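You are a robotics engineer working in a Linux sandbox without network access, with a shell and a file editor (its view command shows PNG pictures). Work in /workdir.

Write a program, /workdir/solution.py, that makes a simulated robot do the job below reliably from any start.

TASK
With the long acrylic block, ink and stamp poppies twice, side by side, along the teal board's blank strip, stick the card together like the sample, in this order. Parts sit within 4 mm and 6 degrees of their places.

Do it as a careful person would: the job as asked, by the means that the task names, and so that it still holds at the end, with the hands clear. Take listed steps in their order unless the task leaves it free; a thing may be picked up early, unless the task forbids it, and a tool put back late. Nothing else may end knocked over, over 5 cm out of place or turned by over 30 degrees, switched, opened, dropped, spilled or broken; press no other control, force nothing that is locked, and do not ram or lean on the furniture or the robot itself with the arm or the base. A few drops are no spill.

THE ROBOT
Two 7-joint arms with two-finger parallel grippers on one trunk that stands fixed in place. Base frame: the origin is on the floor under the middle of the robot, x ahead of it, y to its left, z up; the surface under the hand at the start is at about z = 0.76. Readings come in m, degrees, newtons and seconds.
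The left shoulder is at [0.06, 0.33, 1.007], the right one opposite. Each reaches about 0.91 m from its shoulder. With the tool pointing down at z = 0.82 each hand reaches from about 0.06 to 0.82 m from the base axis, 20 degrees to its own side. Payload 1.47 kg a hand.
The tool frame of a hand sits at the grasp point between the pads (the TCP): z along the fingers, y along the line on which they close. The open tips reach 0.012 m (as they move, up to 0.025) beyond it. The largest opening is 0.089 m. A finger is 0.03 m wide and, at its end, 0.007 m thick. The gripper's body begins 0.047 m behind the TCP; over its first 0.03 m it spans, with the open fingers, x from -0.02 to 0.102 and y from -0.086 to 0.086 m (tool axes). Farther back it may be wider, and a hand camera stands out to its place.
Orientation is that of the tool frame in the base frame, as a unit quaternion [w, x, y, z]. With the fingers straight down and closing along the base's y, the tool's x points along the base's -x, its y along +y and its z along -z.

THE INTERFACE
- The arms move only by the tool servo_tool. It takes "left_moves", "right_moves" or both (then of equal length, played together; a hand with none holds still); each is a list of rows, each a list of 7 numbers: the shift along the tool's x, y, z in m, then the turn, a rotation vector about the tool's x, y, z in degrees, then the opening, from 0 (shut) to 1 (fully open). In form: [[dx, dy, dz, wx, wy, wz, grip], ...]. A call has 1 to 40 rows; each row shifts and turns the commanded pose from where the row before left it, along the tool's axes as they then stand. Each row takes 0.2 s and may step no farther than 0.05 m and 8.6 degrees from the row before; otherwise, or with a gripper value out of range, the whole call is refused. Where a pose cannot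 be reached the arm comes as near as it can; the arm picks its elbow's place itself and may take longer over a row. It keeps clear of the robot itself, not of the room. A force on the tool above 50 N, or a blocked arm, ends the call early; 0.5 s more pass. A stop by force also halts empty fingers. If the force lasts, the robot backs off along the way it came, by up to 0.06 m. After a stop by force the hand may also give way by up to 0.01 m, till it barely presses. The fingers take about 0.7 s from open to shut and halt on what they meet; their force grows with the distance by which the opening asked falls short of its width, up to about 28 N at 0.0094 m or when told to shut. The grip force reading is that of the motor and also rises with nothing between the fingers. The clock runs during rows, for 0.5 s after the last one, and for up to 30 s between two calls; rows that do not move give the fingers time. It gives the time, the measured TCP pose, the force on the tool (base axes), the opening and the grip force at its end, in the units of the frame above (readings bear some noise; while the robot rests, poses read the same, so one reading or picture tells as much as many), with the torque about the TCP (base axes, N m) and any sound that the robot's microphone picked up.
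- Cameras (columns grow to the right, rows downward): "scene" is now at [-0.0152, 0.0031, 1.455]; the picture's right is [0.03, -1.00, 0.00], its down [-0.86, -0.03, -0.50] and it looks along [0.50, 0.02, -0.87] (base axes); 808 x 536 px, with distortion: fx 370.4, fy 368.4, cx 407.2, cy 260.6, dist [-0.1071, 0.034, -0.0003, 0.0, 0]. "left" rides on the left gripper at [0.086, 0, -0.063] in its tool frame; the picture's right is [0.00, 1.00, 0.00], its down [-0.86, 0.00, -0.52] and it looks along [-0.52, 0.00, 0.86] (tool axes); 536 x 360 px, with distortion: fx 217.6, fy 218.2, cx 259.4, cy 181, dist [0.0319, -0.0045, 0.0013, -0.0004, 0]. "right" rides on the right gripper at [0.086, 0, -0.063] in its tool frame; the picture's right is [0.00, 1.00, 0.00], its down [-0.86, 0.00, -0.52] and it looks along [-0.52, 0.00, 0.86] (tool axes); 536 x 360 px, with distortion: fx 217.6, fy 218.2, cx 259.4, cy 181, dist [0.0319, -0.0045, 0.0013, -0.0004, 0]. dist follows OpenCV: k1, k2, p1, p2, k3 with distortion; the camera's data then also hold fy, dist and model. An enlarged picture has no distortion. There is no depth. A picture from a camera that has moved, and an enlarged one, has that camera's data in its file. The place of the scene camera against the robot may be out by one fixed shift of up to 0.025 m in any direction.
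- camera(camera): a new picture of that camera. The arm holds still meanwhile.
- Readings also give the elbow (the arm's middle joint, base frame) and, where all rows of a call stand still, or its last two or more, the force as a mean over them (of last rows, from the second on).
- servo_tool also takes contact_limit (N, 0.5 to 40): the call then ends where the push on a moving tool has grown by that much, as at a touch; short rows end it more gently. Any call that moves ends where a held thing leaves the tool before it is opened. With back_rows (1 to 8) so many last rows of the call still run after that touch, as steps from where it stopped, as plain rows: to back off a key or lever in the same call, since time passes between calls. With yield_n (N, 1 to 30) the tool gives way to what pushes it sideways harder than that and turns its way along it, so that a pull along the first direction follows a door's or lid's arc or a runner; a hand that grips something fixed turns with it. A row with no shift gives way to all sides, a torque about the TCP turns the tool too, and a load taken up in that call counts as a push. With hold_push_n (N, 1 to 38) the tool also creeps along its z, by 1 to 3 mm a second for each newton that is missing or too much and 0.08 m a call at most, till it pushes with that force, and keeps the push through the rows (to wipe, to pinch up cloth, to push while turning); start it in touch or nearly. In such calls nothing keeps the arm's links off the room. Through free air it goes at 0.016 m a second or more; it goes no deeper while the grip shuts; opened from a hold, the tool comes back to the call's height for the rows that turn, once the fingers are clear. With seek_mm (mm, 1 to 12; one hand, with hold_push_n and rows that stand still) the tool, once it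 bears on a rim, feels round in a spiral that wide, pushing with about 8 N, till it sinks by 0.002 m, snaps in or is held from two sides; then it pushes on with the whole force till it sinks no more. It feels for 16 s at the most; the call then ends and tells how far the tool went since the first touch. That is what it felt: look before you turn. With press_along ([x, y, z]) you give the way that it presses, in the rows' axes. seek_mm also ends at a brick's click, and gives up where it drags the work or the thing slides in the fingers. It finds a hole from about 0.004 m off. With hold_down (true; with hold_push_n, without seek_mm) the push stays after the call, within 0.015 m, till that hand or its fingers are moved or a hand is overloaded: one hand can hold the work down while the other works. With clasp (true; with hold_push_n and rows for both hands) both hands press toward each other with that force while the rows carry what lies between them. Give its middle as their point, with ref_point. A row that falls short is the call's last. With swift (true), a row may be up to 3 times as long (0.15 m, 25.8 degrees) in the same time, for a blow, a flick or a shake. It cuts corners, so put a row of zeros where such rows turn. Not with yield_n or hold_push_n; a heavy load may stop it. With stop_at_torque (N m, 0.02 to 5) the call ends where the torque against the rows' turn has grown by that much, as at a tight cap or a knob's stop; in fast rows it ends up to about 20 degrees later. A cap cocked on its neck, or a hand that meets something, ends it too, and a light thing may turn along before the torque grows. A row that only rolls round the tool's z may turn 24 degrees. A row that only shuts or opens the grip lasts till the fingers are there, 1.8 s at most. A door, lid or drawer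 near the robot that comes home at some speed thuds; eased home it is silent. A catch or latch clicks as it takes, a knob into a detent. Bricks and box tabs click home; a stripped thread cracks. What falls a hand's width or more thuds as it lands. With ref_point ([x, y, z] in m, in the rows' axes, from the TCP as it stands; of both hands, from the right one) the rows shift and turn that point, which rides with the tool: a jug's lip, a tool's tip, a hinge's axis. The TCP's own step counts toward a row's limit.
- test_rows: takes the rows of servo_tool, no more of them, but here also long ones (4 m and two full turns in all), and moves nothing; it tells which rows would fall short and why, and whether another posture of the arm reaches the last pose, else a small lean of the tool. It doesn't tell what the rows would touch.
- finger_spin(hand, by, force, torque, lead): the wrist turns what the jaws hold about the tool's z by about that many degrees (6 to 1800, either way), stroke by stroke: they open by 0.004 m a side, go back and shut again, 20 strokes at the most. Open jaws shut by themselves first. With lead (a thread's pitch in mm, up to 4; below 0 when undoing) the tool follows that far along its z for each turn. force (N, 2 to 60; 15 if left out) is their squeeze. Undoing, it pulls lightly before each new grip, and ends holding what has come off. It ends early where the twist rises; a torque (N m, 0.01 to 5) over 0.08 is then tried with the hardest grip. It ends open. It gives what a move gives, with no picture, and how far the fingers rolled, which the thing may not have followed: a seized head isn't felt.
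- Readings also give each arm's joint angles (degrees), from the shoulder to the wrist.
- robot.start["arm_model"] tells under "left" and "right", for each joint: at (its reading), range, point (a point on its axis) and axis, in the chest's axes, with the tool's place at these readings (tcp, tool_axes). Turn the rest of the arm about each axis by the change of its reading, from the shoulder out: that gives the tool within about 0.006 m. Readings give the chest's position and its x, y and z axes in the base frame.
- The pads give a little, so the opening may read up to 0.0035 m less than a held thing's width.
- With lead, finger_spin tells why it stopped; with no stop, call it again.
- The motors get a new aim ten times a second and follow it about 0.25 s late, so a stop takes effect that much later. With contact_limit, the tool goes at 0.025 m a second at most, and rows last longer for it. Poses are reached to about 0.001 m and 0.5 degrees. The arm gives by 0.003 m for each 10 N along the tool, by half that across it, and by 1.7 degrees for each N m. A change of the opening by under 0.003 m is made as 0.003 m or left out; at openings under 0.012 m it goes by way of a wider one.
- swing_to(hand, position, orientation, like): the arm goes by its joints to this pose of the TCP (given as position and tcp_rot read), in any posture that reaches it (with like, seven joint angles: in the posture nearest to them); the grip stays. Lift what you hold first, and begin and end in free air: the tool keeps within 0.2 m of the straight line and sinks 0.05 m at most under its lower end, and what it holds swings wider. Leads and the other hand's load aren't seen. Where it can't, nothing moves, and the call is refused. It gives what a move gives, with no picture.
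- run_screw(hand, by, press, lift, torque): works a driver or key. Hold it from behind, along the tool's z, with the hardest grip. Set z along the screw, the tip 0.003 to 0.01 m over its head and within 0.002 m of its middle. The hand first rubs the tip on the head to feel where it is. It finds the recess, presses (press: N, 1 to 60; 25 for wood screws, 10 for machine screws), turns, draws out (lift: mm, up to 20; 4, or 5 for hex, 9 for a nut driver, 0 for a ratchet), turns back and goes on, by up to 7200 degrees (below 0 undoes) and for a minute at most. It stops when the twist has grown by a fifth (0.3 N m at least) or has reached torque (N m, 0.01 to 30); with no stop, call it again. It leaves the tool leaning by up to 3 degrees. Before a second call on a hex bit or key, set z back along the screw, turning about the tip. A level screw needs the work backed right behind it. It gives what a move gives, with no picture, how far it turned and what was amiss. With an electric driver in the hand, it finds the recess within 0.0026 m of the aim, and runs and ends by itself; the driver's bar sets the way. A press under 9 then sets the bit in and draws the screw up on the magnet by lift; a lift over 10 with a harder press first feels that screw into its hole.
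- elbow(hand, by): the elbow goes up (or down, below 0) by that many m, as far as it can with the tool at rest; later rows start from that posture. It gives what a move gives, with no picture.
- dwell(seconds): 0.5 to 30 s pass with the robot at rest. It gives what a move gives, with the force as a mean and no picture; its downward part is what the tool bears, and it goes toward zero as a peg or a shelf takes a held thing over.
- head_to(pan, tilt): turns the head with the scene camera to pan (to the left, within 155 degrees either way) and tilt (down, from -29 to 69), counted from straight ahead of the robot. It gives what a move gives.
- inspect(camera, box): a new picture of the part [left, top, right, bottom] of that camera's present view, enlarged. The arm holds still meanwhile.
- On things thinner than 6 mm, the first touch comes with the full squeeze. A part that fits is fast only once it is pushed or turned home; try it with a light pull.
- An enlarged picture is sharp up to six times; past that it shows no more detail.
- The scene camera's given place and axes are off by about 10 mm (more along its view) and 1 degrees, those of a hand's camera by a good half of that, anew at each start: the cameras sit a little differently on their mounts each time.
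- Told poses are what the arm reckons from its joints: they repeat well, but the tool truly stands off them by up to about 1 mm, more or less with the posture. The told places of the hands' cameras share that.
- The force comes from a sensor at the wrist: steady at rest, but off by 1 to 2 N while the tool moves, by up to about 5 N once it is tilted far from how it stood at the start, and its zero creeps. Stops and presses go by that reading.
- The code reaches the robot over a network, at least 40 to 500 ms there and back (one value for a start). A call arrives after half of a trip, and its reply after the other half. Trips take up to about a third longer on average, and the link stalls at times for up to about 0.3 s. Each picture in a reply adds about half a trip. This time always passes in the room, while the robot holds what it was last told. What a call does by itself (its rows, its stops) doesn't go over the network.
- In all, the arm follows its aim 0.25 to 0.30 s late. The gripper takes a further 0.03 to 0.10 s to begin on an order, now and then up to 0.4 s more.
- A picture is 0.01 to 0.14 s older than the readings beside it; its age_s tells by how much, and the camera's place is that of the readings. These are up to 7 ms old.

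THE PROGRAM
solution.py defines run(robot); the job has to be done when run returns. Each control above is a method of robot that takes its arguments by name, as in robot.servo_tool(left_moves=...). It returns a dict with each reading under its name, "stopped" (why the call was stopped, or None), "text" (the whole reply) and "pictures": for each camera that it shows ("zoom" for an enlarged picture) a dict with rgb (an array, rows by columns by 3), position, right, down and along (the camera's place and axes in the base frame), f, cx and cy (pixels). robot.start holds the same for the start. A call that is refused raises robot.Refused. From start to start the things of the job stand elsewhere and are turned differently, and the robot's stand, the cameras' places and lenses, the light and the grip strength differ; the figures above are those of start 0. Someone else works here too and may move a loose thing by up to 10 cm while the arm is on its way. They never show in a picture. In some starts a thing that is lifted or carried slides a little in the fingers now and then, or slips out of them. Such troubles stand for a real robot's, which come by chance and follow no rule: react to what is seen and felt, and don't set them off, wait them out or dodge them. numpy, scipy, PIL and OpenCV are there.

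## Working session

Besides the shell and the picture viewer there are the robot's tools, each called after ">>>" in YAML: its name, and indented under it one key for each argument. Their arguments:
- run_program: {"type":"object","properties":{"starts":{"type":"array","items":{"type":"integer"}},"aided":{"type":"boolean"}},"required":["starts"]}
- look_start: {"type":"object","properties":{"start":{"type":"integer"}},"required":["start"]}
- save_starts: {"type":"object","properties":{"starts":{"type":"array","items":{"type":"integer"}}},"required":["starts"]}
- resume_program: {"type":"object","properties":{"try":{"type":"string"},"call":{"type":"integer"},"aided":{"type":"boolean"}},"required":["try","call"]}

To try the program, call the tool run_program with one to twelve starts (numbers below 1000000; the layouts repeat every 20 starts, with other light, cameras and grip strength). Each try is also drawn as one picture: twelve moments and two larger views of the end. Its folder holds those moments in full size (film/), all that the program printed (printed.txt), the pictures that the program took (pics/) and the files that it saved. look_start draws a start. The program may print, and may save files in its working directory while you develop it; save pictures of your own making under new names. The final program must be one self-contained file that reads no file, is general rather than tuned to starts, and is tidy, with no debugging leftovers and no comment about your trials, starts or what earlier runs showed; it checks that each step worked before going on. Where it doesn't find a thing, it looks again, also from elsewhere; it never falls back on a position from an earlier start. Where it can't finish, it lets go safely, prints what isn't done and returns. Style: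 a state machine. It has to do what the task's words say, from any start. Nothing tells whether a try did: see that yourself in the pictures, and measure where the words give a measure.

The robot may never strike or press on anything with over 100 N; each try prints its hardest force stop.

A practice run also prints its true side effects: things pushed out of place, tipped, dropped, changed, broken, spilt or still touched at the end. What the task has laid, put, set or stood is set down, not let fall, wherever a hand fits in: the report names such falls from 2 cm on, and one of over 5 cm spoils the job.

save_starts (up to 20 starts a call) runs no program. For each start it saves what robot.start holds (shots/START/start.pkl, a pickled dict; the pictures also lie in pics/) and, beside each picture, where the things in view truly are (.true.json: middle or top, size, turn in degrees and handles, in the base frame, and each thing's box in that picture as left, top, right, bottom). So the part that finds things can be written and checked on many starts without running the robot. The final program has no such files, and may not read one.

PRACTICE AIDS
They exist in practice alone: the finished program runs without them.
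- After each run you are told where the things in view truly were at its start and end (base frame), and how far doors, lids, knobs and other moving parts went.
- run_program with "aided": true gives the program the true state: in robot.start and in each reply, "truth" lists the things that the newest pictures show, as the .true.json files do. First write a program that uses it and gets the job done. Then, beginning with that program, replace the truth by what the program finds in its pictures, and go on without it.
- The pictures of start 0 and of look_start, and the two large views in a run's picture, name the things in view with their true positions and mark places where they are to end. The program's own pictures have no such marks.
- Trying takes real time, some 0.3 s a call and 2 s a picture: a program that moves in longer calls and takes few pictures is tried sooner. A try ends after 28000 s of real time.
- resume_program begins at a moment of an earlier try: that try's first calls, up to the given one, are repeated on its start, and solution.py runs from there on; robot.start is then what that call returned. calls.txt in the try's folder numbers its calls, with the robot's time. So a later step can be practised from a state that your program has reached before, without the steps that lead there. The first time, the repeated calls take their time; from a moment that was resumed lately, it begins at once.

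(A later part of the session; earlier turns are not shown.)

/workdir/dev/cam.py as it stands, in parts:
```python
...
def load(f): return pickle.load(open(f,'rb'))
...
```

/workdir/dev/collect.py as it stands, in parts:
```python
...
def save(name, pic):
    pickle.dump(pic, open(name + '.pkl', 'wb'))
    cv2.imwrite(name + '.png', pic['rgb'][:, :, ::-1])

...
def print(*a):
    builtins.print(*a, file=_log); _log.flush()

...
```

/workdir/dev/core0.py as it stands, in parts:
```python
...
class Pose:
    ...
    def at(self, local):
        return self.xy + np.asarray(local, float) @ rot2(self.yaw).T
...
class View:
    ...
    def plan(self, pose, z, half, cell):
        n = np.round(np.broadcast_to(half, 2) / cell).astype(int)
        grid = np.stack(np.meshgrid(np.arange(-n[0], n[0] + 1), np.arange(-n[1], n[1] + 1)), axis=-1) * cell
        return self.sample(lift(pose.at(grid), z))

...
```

```bash
cd /workdir; cat dev/collect.py; cat dev/cal_test.py; cat dev/cam.py; cat dev/mont.py; nproc; free -g
```

```text
import numpy as np, cv2, pickle
from scipy.spatial.transform import Rotation as Rot

def quat_R(q):
    return Rot.from_quat([q[1], q[2], q[3], q[0]]).as_matrix()

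def down(yaw=0.0, pitch=0.0):
    R0 = np.diag([-1.0, 1.0, -1.0])
    return Rot.from_euler('z', yaw, degrees=True).as_matrix() @ R0 @ Rot.from_euler('y', pitch, degrees=True).as_matrix()

class Arm:
    def __init__(s, robot, side):
        s.robot, s.side = robot, side
        s.last = robot.start
        s.p = np.array(robot.start[side + '_position'], float)
        s.R = quat_R(robot.start[side + '_tcp_rot'])
        s.g = min(1.0, robot.start[side + '_finger_gap'] / 0.0888)
    def rows(s, p, R=None, g=None, step=0.045, ang=8.0, n=None):
        R = s.R if R is None else R
        g = s.g if g is None else g
        p = np.array(p, float)
        rv = Rot.from_matrix(s.R.T @ R).as_rotvec()
        if n is None:
            n = max(1, int(np.ceil(np.linalg.norm(p - s.p) / step)), int(np.ceil(np.degrees(np.linalg.norm(rv)) / ang)))
        out = []
        for i in range(n):
            Ri = s.R @ Rot.from_rotvec(rv * i / n).as_matrix()
            out.append(list(Ri.T @ (p - s.p) / n) + list(np.degrees(rv / n)) + [g])
        s.p, s.R, s.g = p, R, g
        return out
    def send(s, rows, **kw):
        r = s.robot.servo_tool(**{s.side + '_moves': [[float(v) for v in x] for x in rows]}, **kw)
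        s.last = r
        return r
    def go(s, p, R=None, g=None, step=0.045, n=None, **kw):
        rows = s.rows(p, R, g, step, n=n)
        for i in range(0, len(rows), 40):
            r = s.send(rows[i:i + 40], **kw)
        return r
    def meas(s):
        return np.array(s.last[s.side + '_position']), quat_R(s.last[s.side + '_tcp_rot'])
    def sync(s):
        s.p, s.R = s.meas()

def save(name, pic):
    pickle.dump(pic, open(name + '.pkl', 'wb'))
    cv2.imwrite(name + '.png', pic['rgb'][:, :, ::-1])

def tip(gap):
    s = 0.6448 - (0.0888 - gap) / 0.11
    return 0.012 + 0.055 * np.sqrt(1 - s * s) - 0.042039

def brief(r, side, tag=''):
    print(tag, 't', r['clock'], 'p', r[side + '_position'], 'q', r[side + '_tcp_rot'], 'F', r[side + '_force'], 'T', r[side + '_ft_torque'], 'gap', r[side + '_finger_gap'], 'gf', r[side + '_grasp_force'], 'stop', (r['stopped'] or '')[:75])
    extra = [l for l in r['text'].split('\n') if not l.startswith(('left', 'right', 'chest', 'head', 'clock', 'stopped in row'))]
    if extra: print('    ', extra)

def truth(r, names=None):
    t = r['truth']
    if isinstance(t, dict): t = t.get('things', t)
    return t

def turn_to(A, p, yaw0, yaw1, g=None):
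    n = max(1, int(np.ceil(abs(yaw1 - yaw0) / 8)), int(np.ceil(np.linalg.norm(np.array(p) - A.p) / 0.04)))
    p0 = A.p.copy(); rows = []
    for i in range(1, n + 1):
        rows += A.rows(p0 + (np.array(p) - p0) * i / n, down(yaw0 + (yaw1 - yaw0) * i / n), g, n=1)
    for i in range(0, len(rows), 40):
        r = A.send(rows[i:i + 40])
    return r

def fine(A, p, R, g=None, tol=0.0003, step=0.03):
    A.sync()
    for i in range(4):
        r = A.go(p, R, g, step=step); A.sync()
        if np.linalg.norm(A.p - p) < tol: break
    return r

def show(r, name):
    for t in truth(r):
        if name in t['name']: print('      TRUE', t['name'], t['centre'], t.get('yaw'), t.get('tilt'), t.get('foot_top_z'), {k: v for k, v in t.items() if k not in ('name','centre','yaw','tilt','foot_top_z','size','box')})

import builtins
_log = open('log.txt', 'w')
def print(*a):
    builtins.print(*a, file=_log); _log.flush()

DATA = {}
def quat(R):
    q = Rot.from_matrix(R).as_quat(); return [float(q[3]), float(q[0]), float(q[1]), float(q[2])]

def run(robot):
    L, R = Arm(robot, 'left'), Arm(robot, 'right')
    T = {}
    def note(r):
        for t in truth(r): T[t['name']] = t
    def shot(A, tag):
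        r = robot.camera(camera=A.side); note(r)
        pic, tr, r = r['pictures'][A.side], r['truth'], A.last
        DATA[tag] = dict(pic=pic, p=r[A.side + '_position'], q=r[A.side + '_tcp_rot'], gap=r[A.side + '_finger_gap'], truth=tr, j=r[A.side + '_joint angles'])
        print(tag, np.round((np.array(r[A.side + '_position']) - A.p) * 1000, 1), r[A.side + '_joint angles'])
    note(robot.start)
    for A, s in ((L, 1), (R, -1)):
        A.go([*A.p[:2], max(A.p[2], 1.08)])
        p = np.array([0.35, 0.50 * s, 1.08])
        r = robot.swing_to(hand=A.side, position=list(p), orientation=quat(down(90 * s)), like=[25, -45, -50, 125, -35, 90, -110])
        print(r['clock'], r['stopped'], r[A.side + '_joint angles'], r[A.side + '_position'])
        A.p, A.R, A.yaw = p, down(90 * s), 90 * s
    r = robot.camera(camera='scene'); note(r); DATA['scene'] = dict(pic=r['pictures']['scene'], truth=r['truth'])
    c = np.array(T['blank strip']['centre'][:2]) + [0.008, 0.172]; DATA['c'] = c
    def go(A, xy, z, yaw, g=None):
        r = turn_to(A, [*xy, z], A.yaw, yaw, g); A.yaw = yaw
        if r['stopped']: print('STOP', r['stopped'])
    for A, s in ((L, 1), (R, -1)):
        n = A.side[0]
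        go(A, c, 1.0, 90 * s)
        for k, y in enumerate((170, 10, 90)):
            go(A, c + [-0.01, 0], 0.935, y * s); shot(A, f'{n}cal{k}')
        go(A, c + [-0.01, 0], 0.85, 90 * s); shot(A, f'{n}cal3')
        if s == 1:
            go(A, c + [-0.016, 0.198], 0.83, 90, 0.45); shot(A, 'cen')
            go(A, c + [-0.016, 0.198], 0.812, 90, 0.45); shot(A, 'cenlow')
            go(A, c + [0.048, 0.198], 0.83, 90, 0.6); shot(A, 'red')
            go(A, c + [0.048, 0.126], 0.83, 90, 0.6); shot(A, 'ora')
            go(A, c + [0.048, 0.185], 0.83, 90, 0.6)
            go(A, c + [0.108, 0.185], 0.83, 90, 0.6); shot(A, 'ban')
            go(A, c + [0.108, 0.185], 0.95, 90); go(A, [0.35, 0.5], 1.08, 90)
        else:
            go(A, c + [-0.008, -0.172], 0.84, -90); shot(A, 'strip')
            go(A, c + [0.070, -0.172], 0.83, -90, 0.45); shot(A, 'bor')
            go(A, c + [0.070, -0.25], 0.90, -90, 1.0)
            pad = np.array(T['black ink pad']['centre'][:2])
            go(A, pad + [0, 0.02], 0.85, -90); shot(A, 'pad')
            b = T['long acrylic block']
            g = (b['yaw'] + 150 + 180) % 360 - 150 - 180
            go(A, b['centre'][:2], 0.90, -90); shot(A, 'blockhi')
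            b = T['long acrylic block']
            g = (b['yaw'] + 240) % 180 - 240
            go(A, b['centre'][:2], 0.87, g); go(A, b['centre'][:2], 0.83, g); shot(A, 'block')
    pickle.dump(DATA, open('data.pkl', 'wb'))
from core0 import *
import pickle,glob
for f in sorted(glob.glob('../runs/0*/data.pkl')):
    D=pickle.load(open(f,'rb')); D['fix']={}
    for n in 'lr':
        pics=[D[f'{n}cal{k}']['pic'] for k in range(4)]
        fix,card,m,fr=calibrate(pics,[Pose(D['c'])]*4,0.7726)
        D['fix'][n]=fix
        print(f[8:19],n,(fix[:3]*1000).round(1),np.degrees(fix[3:]).round(2),((card.xy-D['c'])*1000).round(2),round(card.yaw,2),round(m,3),round(fr,2))
    pickle.dump(D,open(f,'wb'))
import numpy as np, cv2, pickle
def load(f): return pickle.load(open(f,'rb'))
def proj(pic, P):
    P=np.asarray(P,float); d=P-pic['position']
    z=d@pic['along']; x=d@pic['right']/z; y=d@pic['down']/z
    if 'dist' in pic:
        k1,k2,p1,p2,k3=pic['dist']; r2=x*x+y*y; k=1+k1*r2+k2*r2*r2+k3*r2**3
        x,y=x*k+2*p1*x*y+p2*(r2+2*x*x), y*k+p1*(r2+2*y*y)+2*p2*x*y
    return np.stack([pic['f']*x+pic['cx'], pic.get('fy',pic['f'])*y+pic['cy']],-1)
def ortho(pic,c,z,hx,hy,res):
    xs=c[0]+hx-np.arange(int(2*hx/res))*res; ys=c[1]+hy-np.arange(int(2*hy/res))*res
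    X,Y=np.meshgrid(xs,ys,indexing='ij')
    uv=proj(pic,np.stack([X,Y,np.full_like(X,z)],-1)).astype(np.float32)
    return cv2.remap(pic['rgb'],uv[...,0],uv[...,1],cv2.INTER_CUBIC)
def quad(rgb,pts,w,h,s):
    M=cv2.getPerspectiveTransform(np.float32(pts),np.float32([[0,0],[w*s,0],[w*s,h*s],[0,h*s]])+np.float32([20,20]))
    return cv2.warpPerspective(rgb,M,(int(w*s)+40,int(h*s)+40),flags=cv2.INTER_CUBIC)
import pickle,cv2,numpy as np,sys,glob
tags=sys.argv[2].split(',')
rows=[]
for d in sorted(glob.glob(sys.argv[1])):
    D=pickle.load(open(d,'rb'))
    rows.append(np.hstack([cv2.resize(D[t]['pic']['rgb'],(322,216),interpolation=cv2.INTER_AREA) for t in tags]))
cv2.imwrite('/tmp/a.png',np.vstack(rows)[:,:,::-1])
2
               total        used        free      shared  buff/cache   available
Mem:               3           0           3           0           0           3
Swap:              0           0           0
```

View /workdir/start0/pics/000_scene.png

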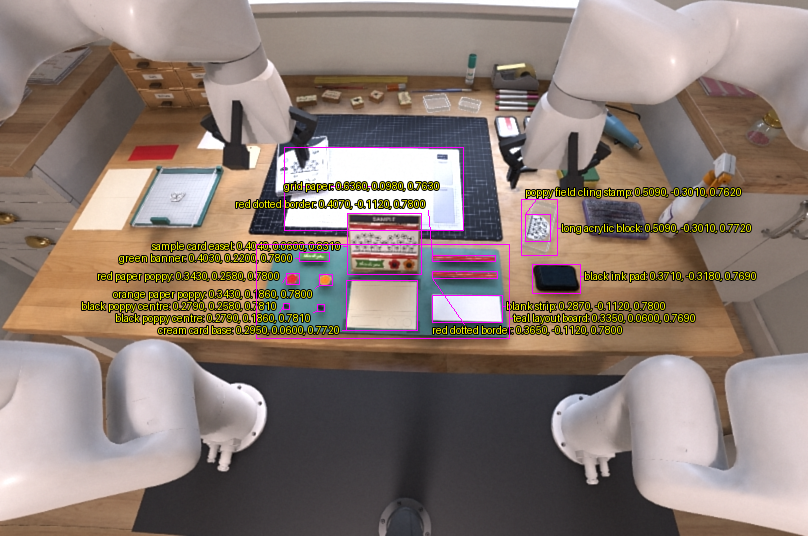

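```bash
cd /workdir; python3 dev/mont.py 'runs/0*/data.pkl' lcal2,red,ban,strip,pad,block; ls runs/002_start0 runs/004_start0
```

```text
runs/002_start0:
calls.txt
film
film.png
l_card.pkl
l_card.png
l_parts.pkl
l_parts.png
lz_card.pkl
lz_card.png
pics
printed.txt
r_block.pkl
r_block.png
r_strip.pkl
r_strip.png
rz_block.pkl
rz_block.png
solution.py
z_block.pkl
z_block.png
z_card.pkl
z_card.png
z_left.pkl
z_left.png
z_right.pkl
z_right.png
z_sample.pkl
z_sample.png

runs/004_start0:
b1_0.pkl
b1_0.png
b1_1.pkl
b1_1.png
b1_2.pkl
b1_2.png
b1_3.pkl
b1_3.png
b2_0.pkl
b2_0.png
b2_1.pkl
b2_1.png
b2_2.pkl
b2_2.png
b2_3.pkl
b2_3.png
ban_0.pkl
ban_0.png
ban_1.pkl
ban_1.png
ban_2.pkl
ban_2.png
ban_3.pkl
ban_3.png
c1_0.pkl
c1_0.png
c1_1.pkl
c1_1.png
c1_2.pkl
c1_2.png
c1_3.pkl
c1_3.png
c2_0.pkl
c2_0.png
c2_1.pkl
c2_1.png
c2_2.pkl
c2_2.png
c2_3.pkl
c2_3.png
calls.txt
end.pkl
end.png
film
film.png
ora_0.pkl
ora_0.png
ora_1.pkl
ora_1.png
ora_2.pkl
ora_2.png
ora_3.pkl
ora_3.png
pics
printed.txt
red_0.pkl
red_0.png
red_1.pkl
red_1.png
red_2.pkl
red_2.png
red_3.pkl
red_3.png
solution.py
strip_0.pkl
strip_0.png
strip_1.pkl
strip_1.png
strip_2.pkl
strip_2.png
strip_3.pkl
strip_3.png
```

View /tmp/a.png

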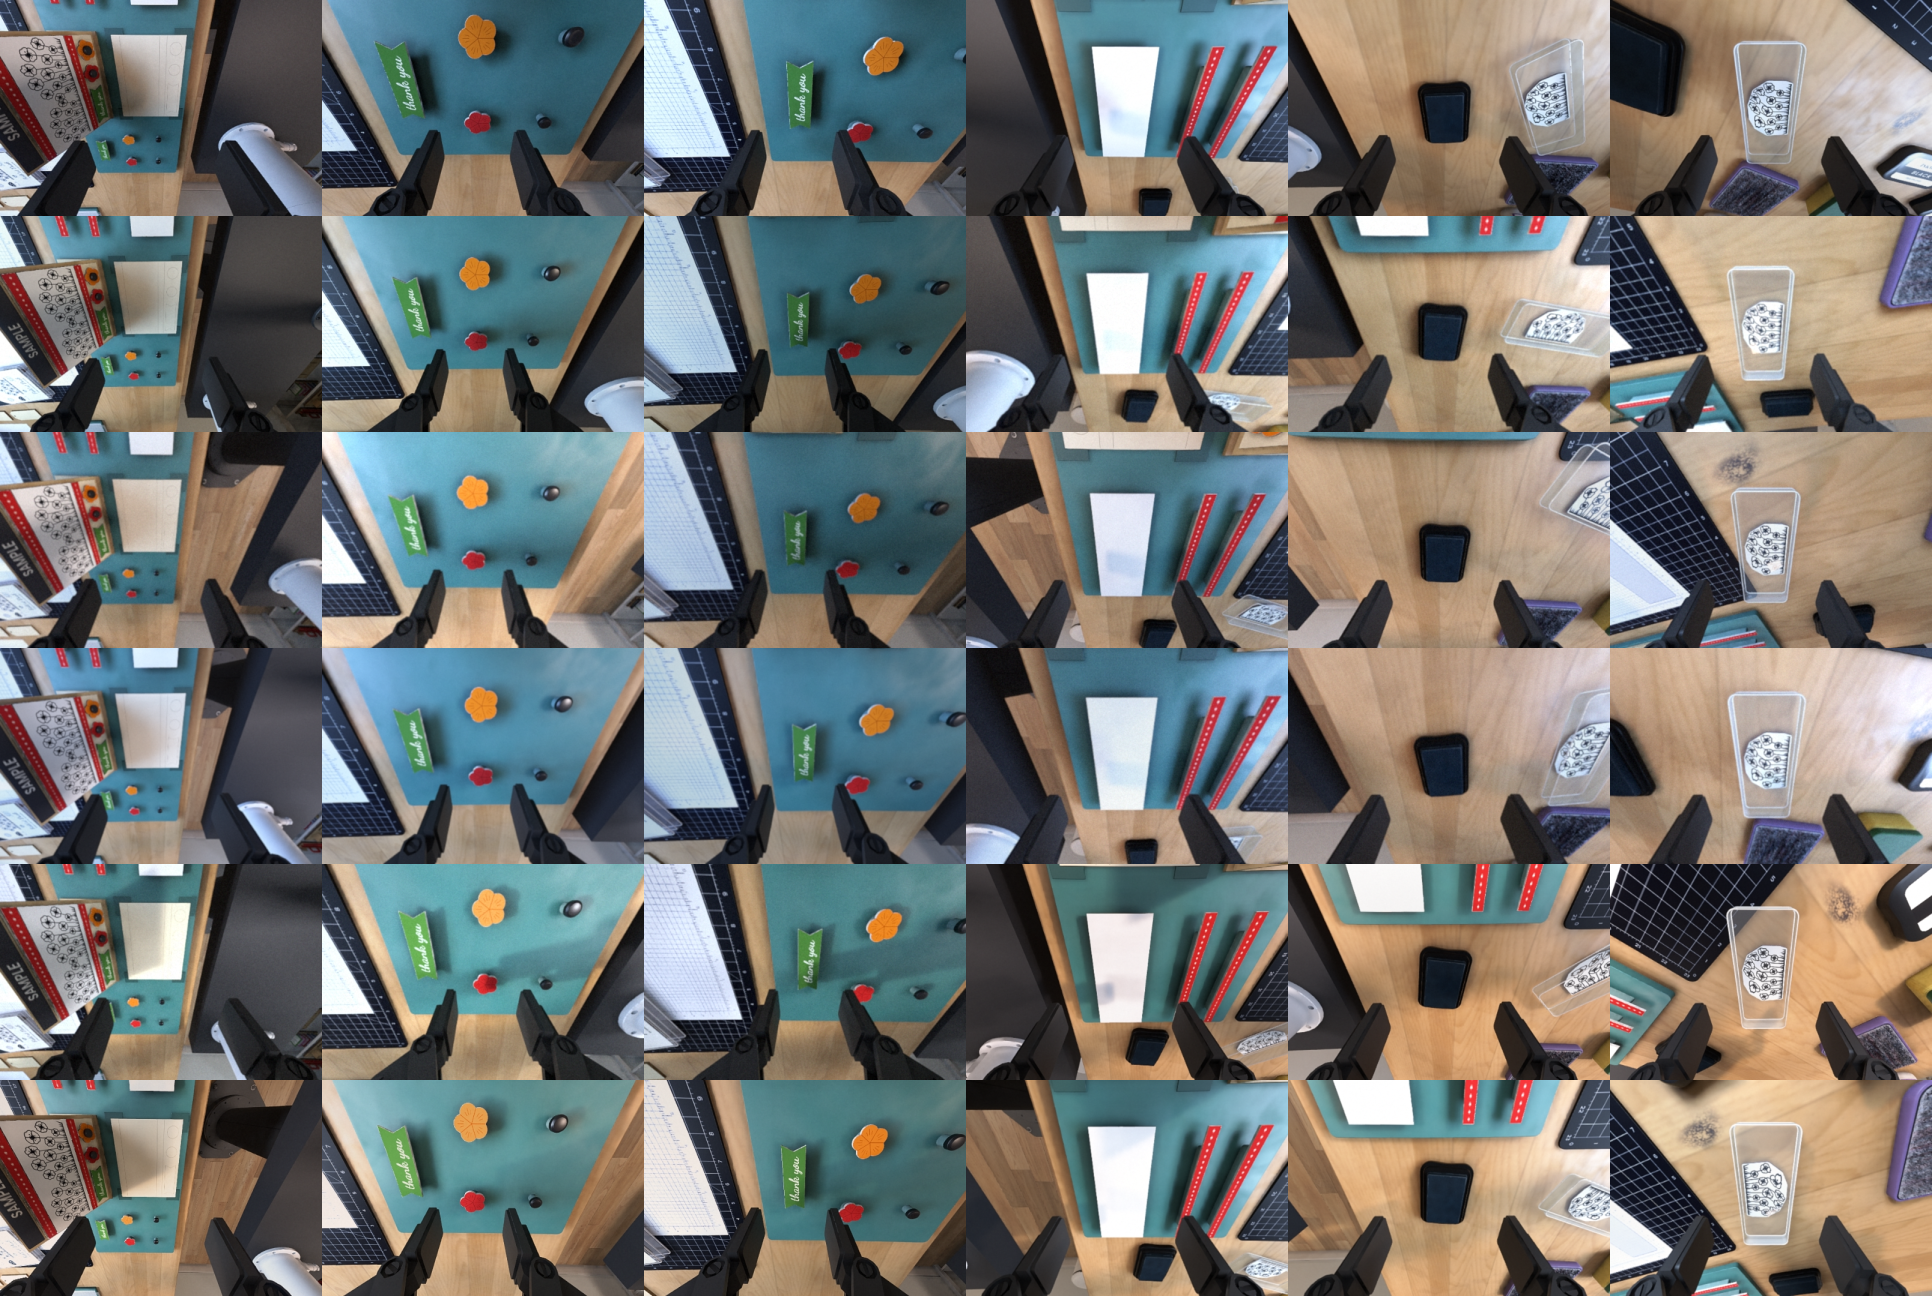

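```bash
cd /workdir/dev; cat > geo1.py <<'E'
from core0 import *
import pickle,glob
rows=[]
for f in sorted(glob.glob('../runs/0*/data.pkl'))[:4]:
    D=pickle.load(open(f,'rb')); row=[]
    def T(tag,name,k=0):
        return [t for t in D[tag]['truth'] if name in t['name']][k]
    for tag,name,n,z,half,cell in (('red','orange paper','l',0.7812,0.02,0.000125),('ban','banner','l',0.7812,0.04,0.00025),('cenlow','centre','l',0.783,0.02,0.000125),('pad','ink pad','r',0.778,0.064,0.0004),('block','cling','r',0.764,0.048,0.0003)):
        t=T(tag,name); v=View(D[tag]['pic'],D['fix'][n])
        im,ok=v.plan(Pose(t['centre'][:2],t['yaw']),z,half,cell)
        if tag=='pad': im=255*(im/255)**0.5*1.3
        row.append(np.clip(im,0,255).astype(np.uint8))
        if f.endswith('29/data.pkl'): print(t)
    rows.append(np.hstack(row))
cv2.imwrite('/tmp/a.png',np.vstack(rows)[:,:,::-1])
E
python3 geo1.py
```

```text
{'name': 'orange paper poppy', 'centre': [0.343, 0.286, 0.78], 'size': [0.024, 0.025, 0.002], 'yaw': -90.0, 'tilt': 0, 'foot_top_z': [0.779, 0.781]}
{'name': 'green banner', 'centre': [0.403, 0.32, 0.78], 'size': [0.064, 0.02, 0.002], 'yaw': -90.0, 'tilt': 0, 'foot_top_z': [0.779, 0.781]}
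{'name': 'black poppy centre', 'centre': [0.279, 0.358, 0.781], 'size': [0.012, 0.012, 0.005], 'yaw': -90.0, 'tilt': 0, 'foot_top_z': [0.779, 0.784]}
{'name': 'black ink pad', 'centre': [0.354, -0.246, 0.769], 'size': [0.066, 0.097, 0.018], 'yaw': 3.0, 'tilt': 0, 'foot_top_z': [0.76, 0.778]}
{'name': 'poppy field cling stamp', 'centre': [0.484, -0.228, 0.762], 'size': [0.076, 0.05, 0.004], 'yaw': -61.0, 'tilt': 180, 'foot_top_z': [0.76, 0.764]}
```

View /tmp/a.png

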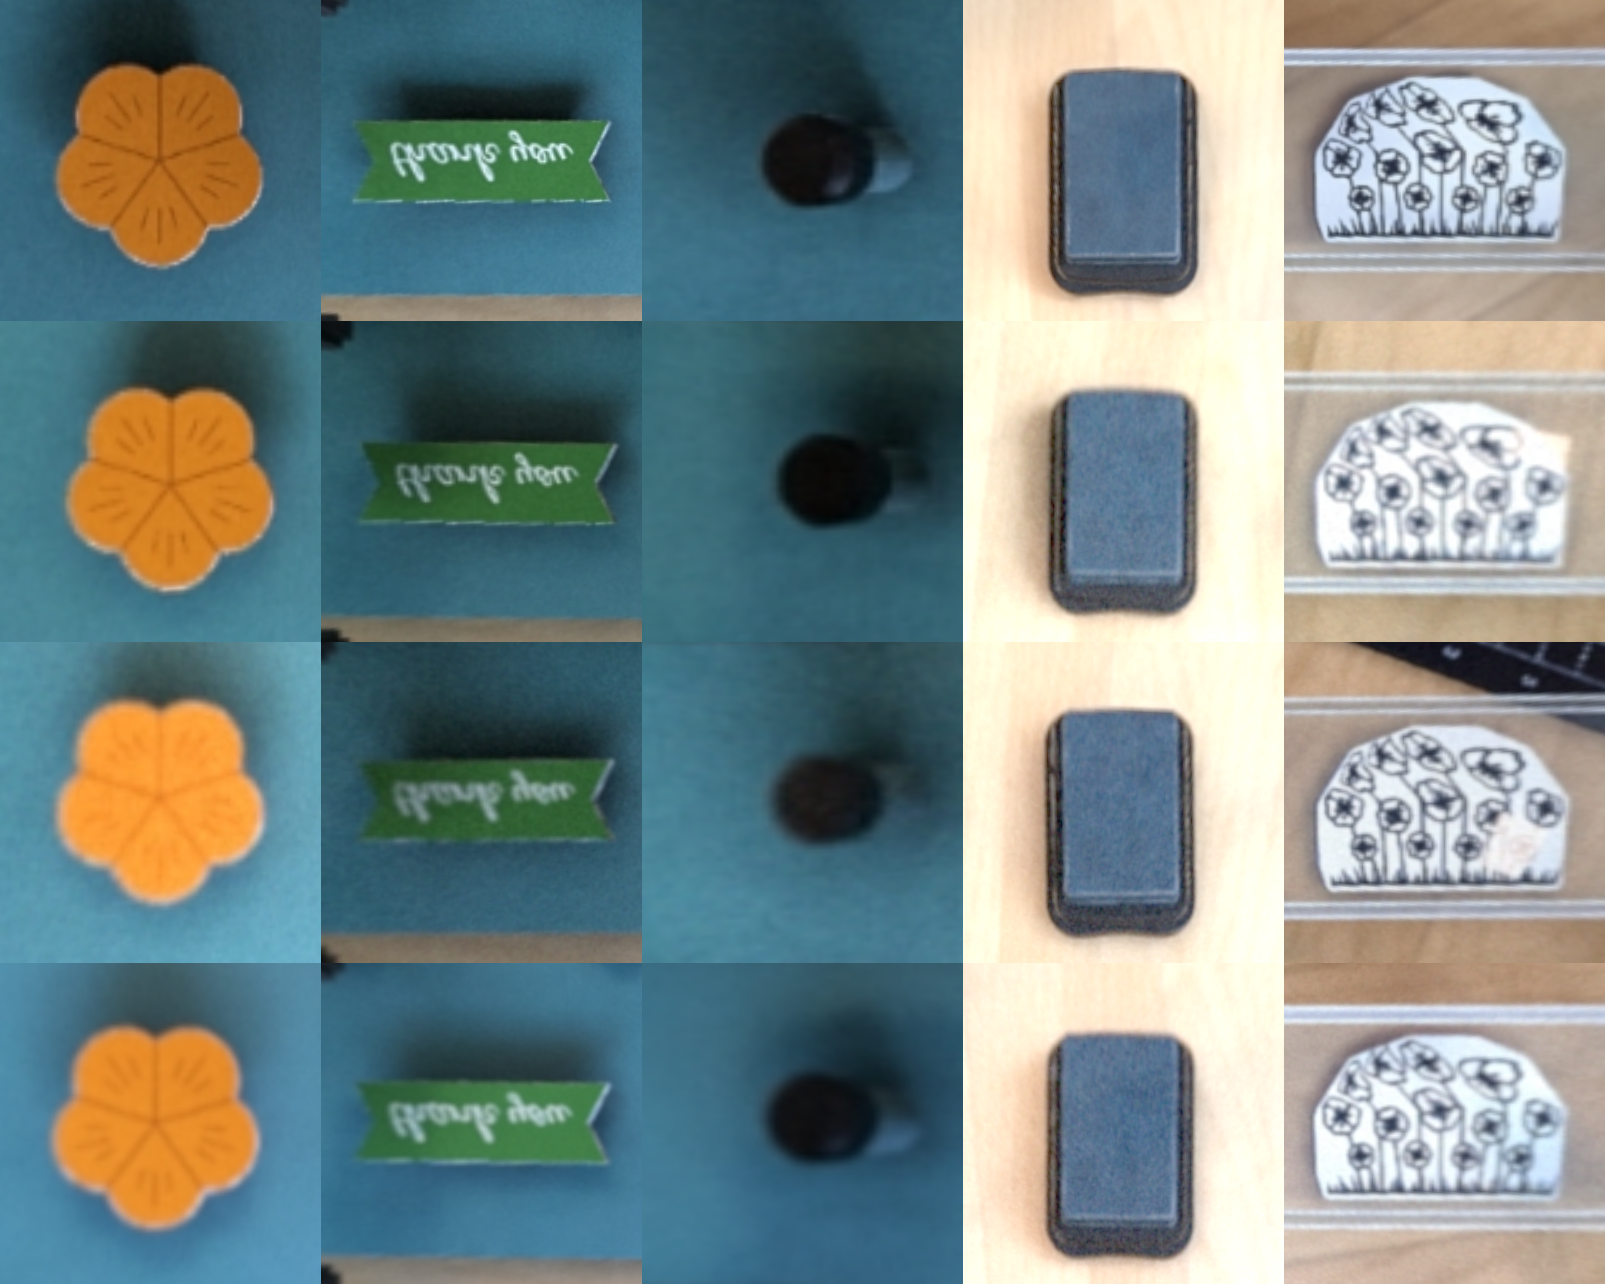

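View /workdir/runs/002_start0/z_sample.png

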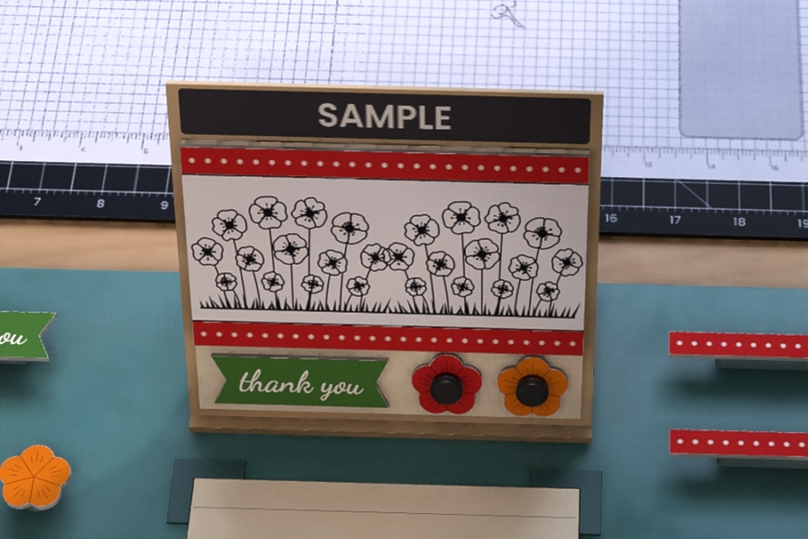

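```bash
cd /workdir/dev; cat > geo2.py <<'E'
from core0 import *
import pickle,glob
np.set_printoptions(suppress=True,linewidth=200,precision=2)
acc=[];pads=[];C={}
for f in sorted(glob.glob('../runs/0*/data.pkl')):
    D=pickle.load(open(f,'rb'))
    def T(tag,name,k=0):
        return [t for t in D[tag]['truth'] if name in t['name']][k]
    t=T('block','long acr'); v=View(D['block']['pic'],D['fix']['r'])
    im,ok=v.plan(Pose(t['centre'][:2],t['yaw']+90),0.764,(0.03,0.043),0.0001)
    g=im[...,2]; g=(g-g.mean())/g.std()
    if acc:
        W=np.eye(2,3,dtype=np.float32)
        _,W=cv2.findTransformECC(acc[0],g,W,cv2.MOTION_EUCLIDEAN,(3,100,1e-6),None,15)
        print('shift',W[:,2]*0.1+ (W[:,:2]-np.eye(2))@np.array([300,430])*0.1,np.degrees(W[1,0]))
        g=cv2.warpAffine(g,W,g.shape[::-1],flags=cv2.WARP_INVERSE_MAP|cv2.INTER_LINEAR)
    acc.append(g)
    c=Pose(D['c'])
    pad=T('pad','ink pad')
    for name,tag,n,xy,z in (('teal','red','l',c.at((0.02,0.16)),.771),('teal_r','strip','r',c.at((0.04,-0.16)),.771),('red','red','l',c.at((0.048,0.198)),.781),('border','strip','r',c.at((0.073,-0.16)),.781),('orange','red','l',c.at((0.048,0.126)),.781),('green','ban','l',c.at((0.101,0.16)),.781),('black','cenlow','l',c.at((-0.016,0.198)),.783),('strip','strip','r',c.at((-0.008,-0.16)),.781),('card','rcal3','r',c.at((0,0)),.7726),('wood','pad','r',np.array(pad['centre'][:2])+(-0.06,0),.76),('felt','pad','r',pad['centre'][:2],.778),('case','pad','r',Pose(pad['centre'][:2],pad['yaw']).at((0,0.046)),.77)):
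        v=View(D[tag]['pic'],D['fix'][n]); im,ok=v.plan(Pose(xy),z,0.002,0.0004)
        C.setdefault(name,[]).append(np.median(im.reshape(-1,3),0))
for k,c in C.items():
    c=np.array(c);R,G,B=c.T
    print(k,'rgb',c.min(0),c.max(0),'u',((R-G)/(R+G+10)).round(2),'v',((G-B)/(G+B+10)).round(2))
m=np.median(acc,0); m=np.clip((m-m.min())/(m.max()-m.min())*255,0,255).astype(np.uint8)
m=cv2.cvtColor(np.ascontiguousarray(m.T[::-1,::-1]),cv2.COLOR_GRAY2BGR)  # a up, b left
np.save('/tmp/label.npy',m)
for i in range(-40,41,10): cv2.line(m,(430-i*10,0),(430-i*10,600),(0,0,255) if i==0 else (255,128,0),1)
for i in range(-30,31,10): cv2.line(m,(0,300-i*10),(860,300-i*10),(0,0,255) if i==0 else (255,128,0),1)
cv2.imwrite('/tmp/a.png',m)
E
python3 geo2.py
```

```text
shift [-0.18 -0.94] 0.21668972
shift [-1.05  0.2 ] -0.3902587
shift [ 1.44 -0.43] 0.13138732
shift [1.95 1.18] 0.22048113
shift [-0.42 -0.05] -0.027312493
teal rgb [ 53.03 103.   123.09] [103.56 173.13 179.18] u [-0.3  -0.28 -0.27 -0.27 -0.24 -0.23] v [-0.09 -0.05 -0.06 -0.09 -0.02 -0.01]
teal_r rgb [ 70.05 121.12 122.  ] [ 86.78 149.99 169.67] u [-0.26 -0.27 -0.26 -0.26 -0.23 -0.24] v [-0.07 -0.06 -0.07 -0.09 -0.   -0.03]
red rgb [132.52  27.42  34.65] [189.8   37.82  46.54] u [0.62 0.62 0.64 0.6  0.65 0.64] v [-0.13 -0.1  -0.12 -0.15 -0.04 -0.06]
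border rgb [150.88  43.86  52.53] [213.37  99.49 124.06] u [0.57 0.51 0.57 0.2  0.53 0.58] v [-0.1  -0.08 -0.08 -0.11 -0.01 -0.04]
orange rgb [176.96 103.84  30.  ] [252.56 173.43  85.73] u [0.25 0.24 0.24 0.25 0.18 0.19] v [0.51 0.54 0.47 0.51 0.33 0.34]
green rgb [46.25 87.47 44.  ] [ 72.37 123.82  70.77] u [-0.3  -0.29 -0.3  -0.3  -0.26 -0.24] v [0.27 0.31 0.29 0.26 0.33 0.34]
black rgb [11.1  11.94 10.67] [28.25 27.64 27.21] u [ 0.03 -0.03  0.01 -0.01 -0.    0.06] v [ 0.01  0.04  0.01 -0.04 -0.    0.05]
strip rgb [225.72 231.86 238.03] [255. 255. 255.] u [-0.01 -0.   -0.01 -0.02  0.01  0.  ] v [-0.    0.   -0.03 -0.01  0.   -0.  ]
card rgb [119.71 107.71  89.07] [143.56 141.08 136.49] u [-0.01  0.01  0.01  0.01  0.05  0.05] v [0.   0.04 0.02 0.01 0.06 0.09]
wood rgb [159.7  125.88  88.91] [217.34 168.59 121.  ] u [0.12 0.07 0.09 0.12 0.13 0.12] v [0.15 0.12 0.11 0.12 0.17 0.16]
felt rgb [12.   20.31 30.53] [21.98 36.21 52.86] u [-0.26 -0.23 -0.25 -0.26 -0.2  -0.21] v [-0.2  -0.19 -0.2  -0.23 -0.17 -0.15]
case rgb [12.31 11.41 11.22] [16.77 16.22 18.27] u [0.01 0.01 0.   0.01 0.08 0.01] v [-0.05 -0.05 -0.03 -0.04  0.01 -0.02]
```

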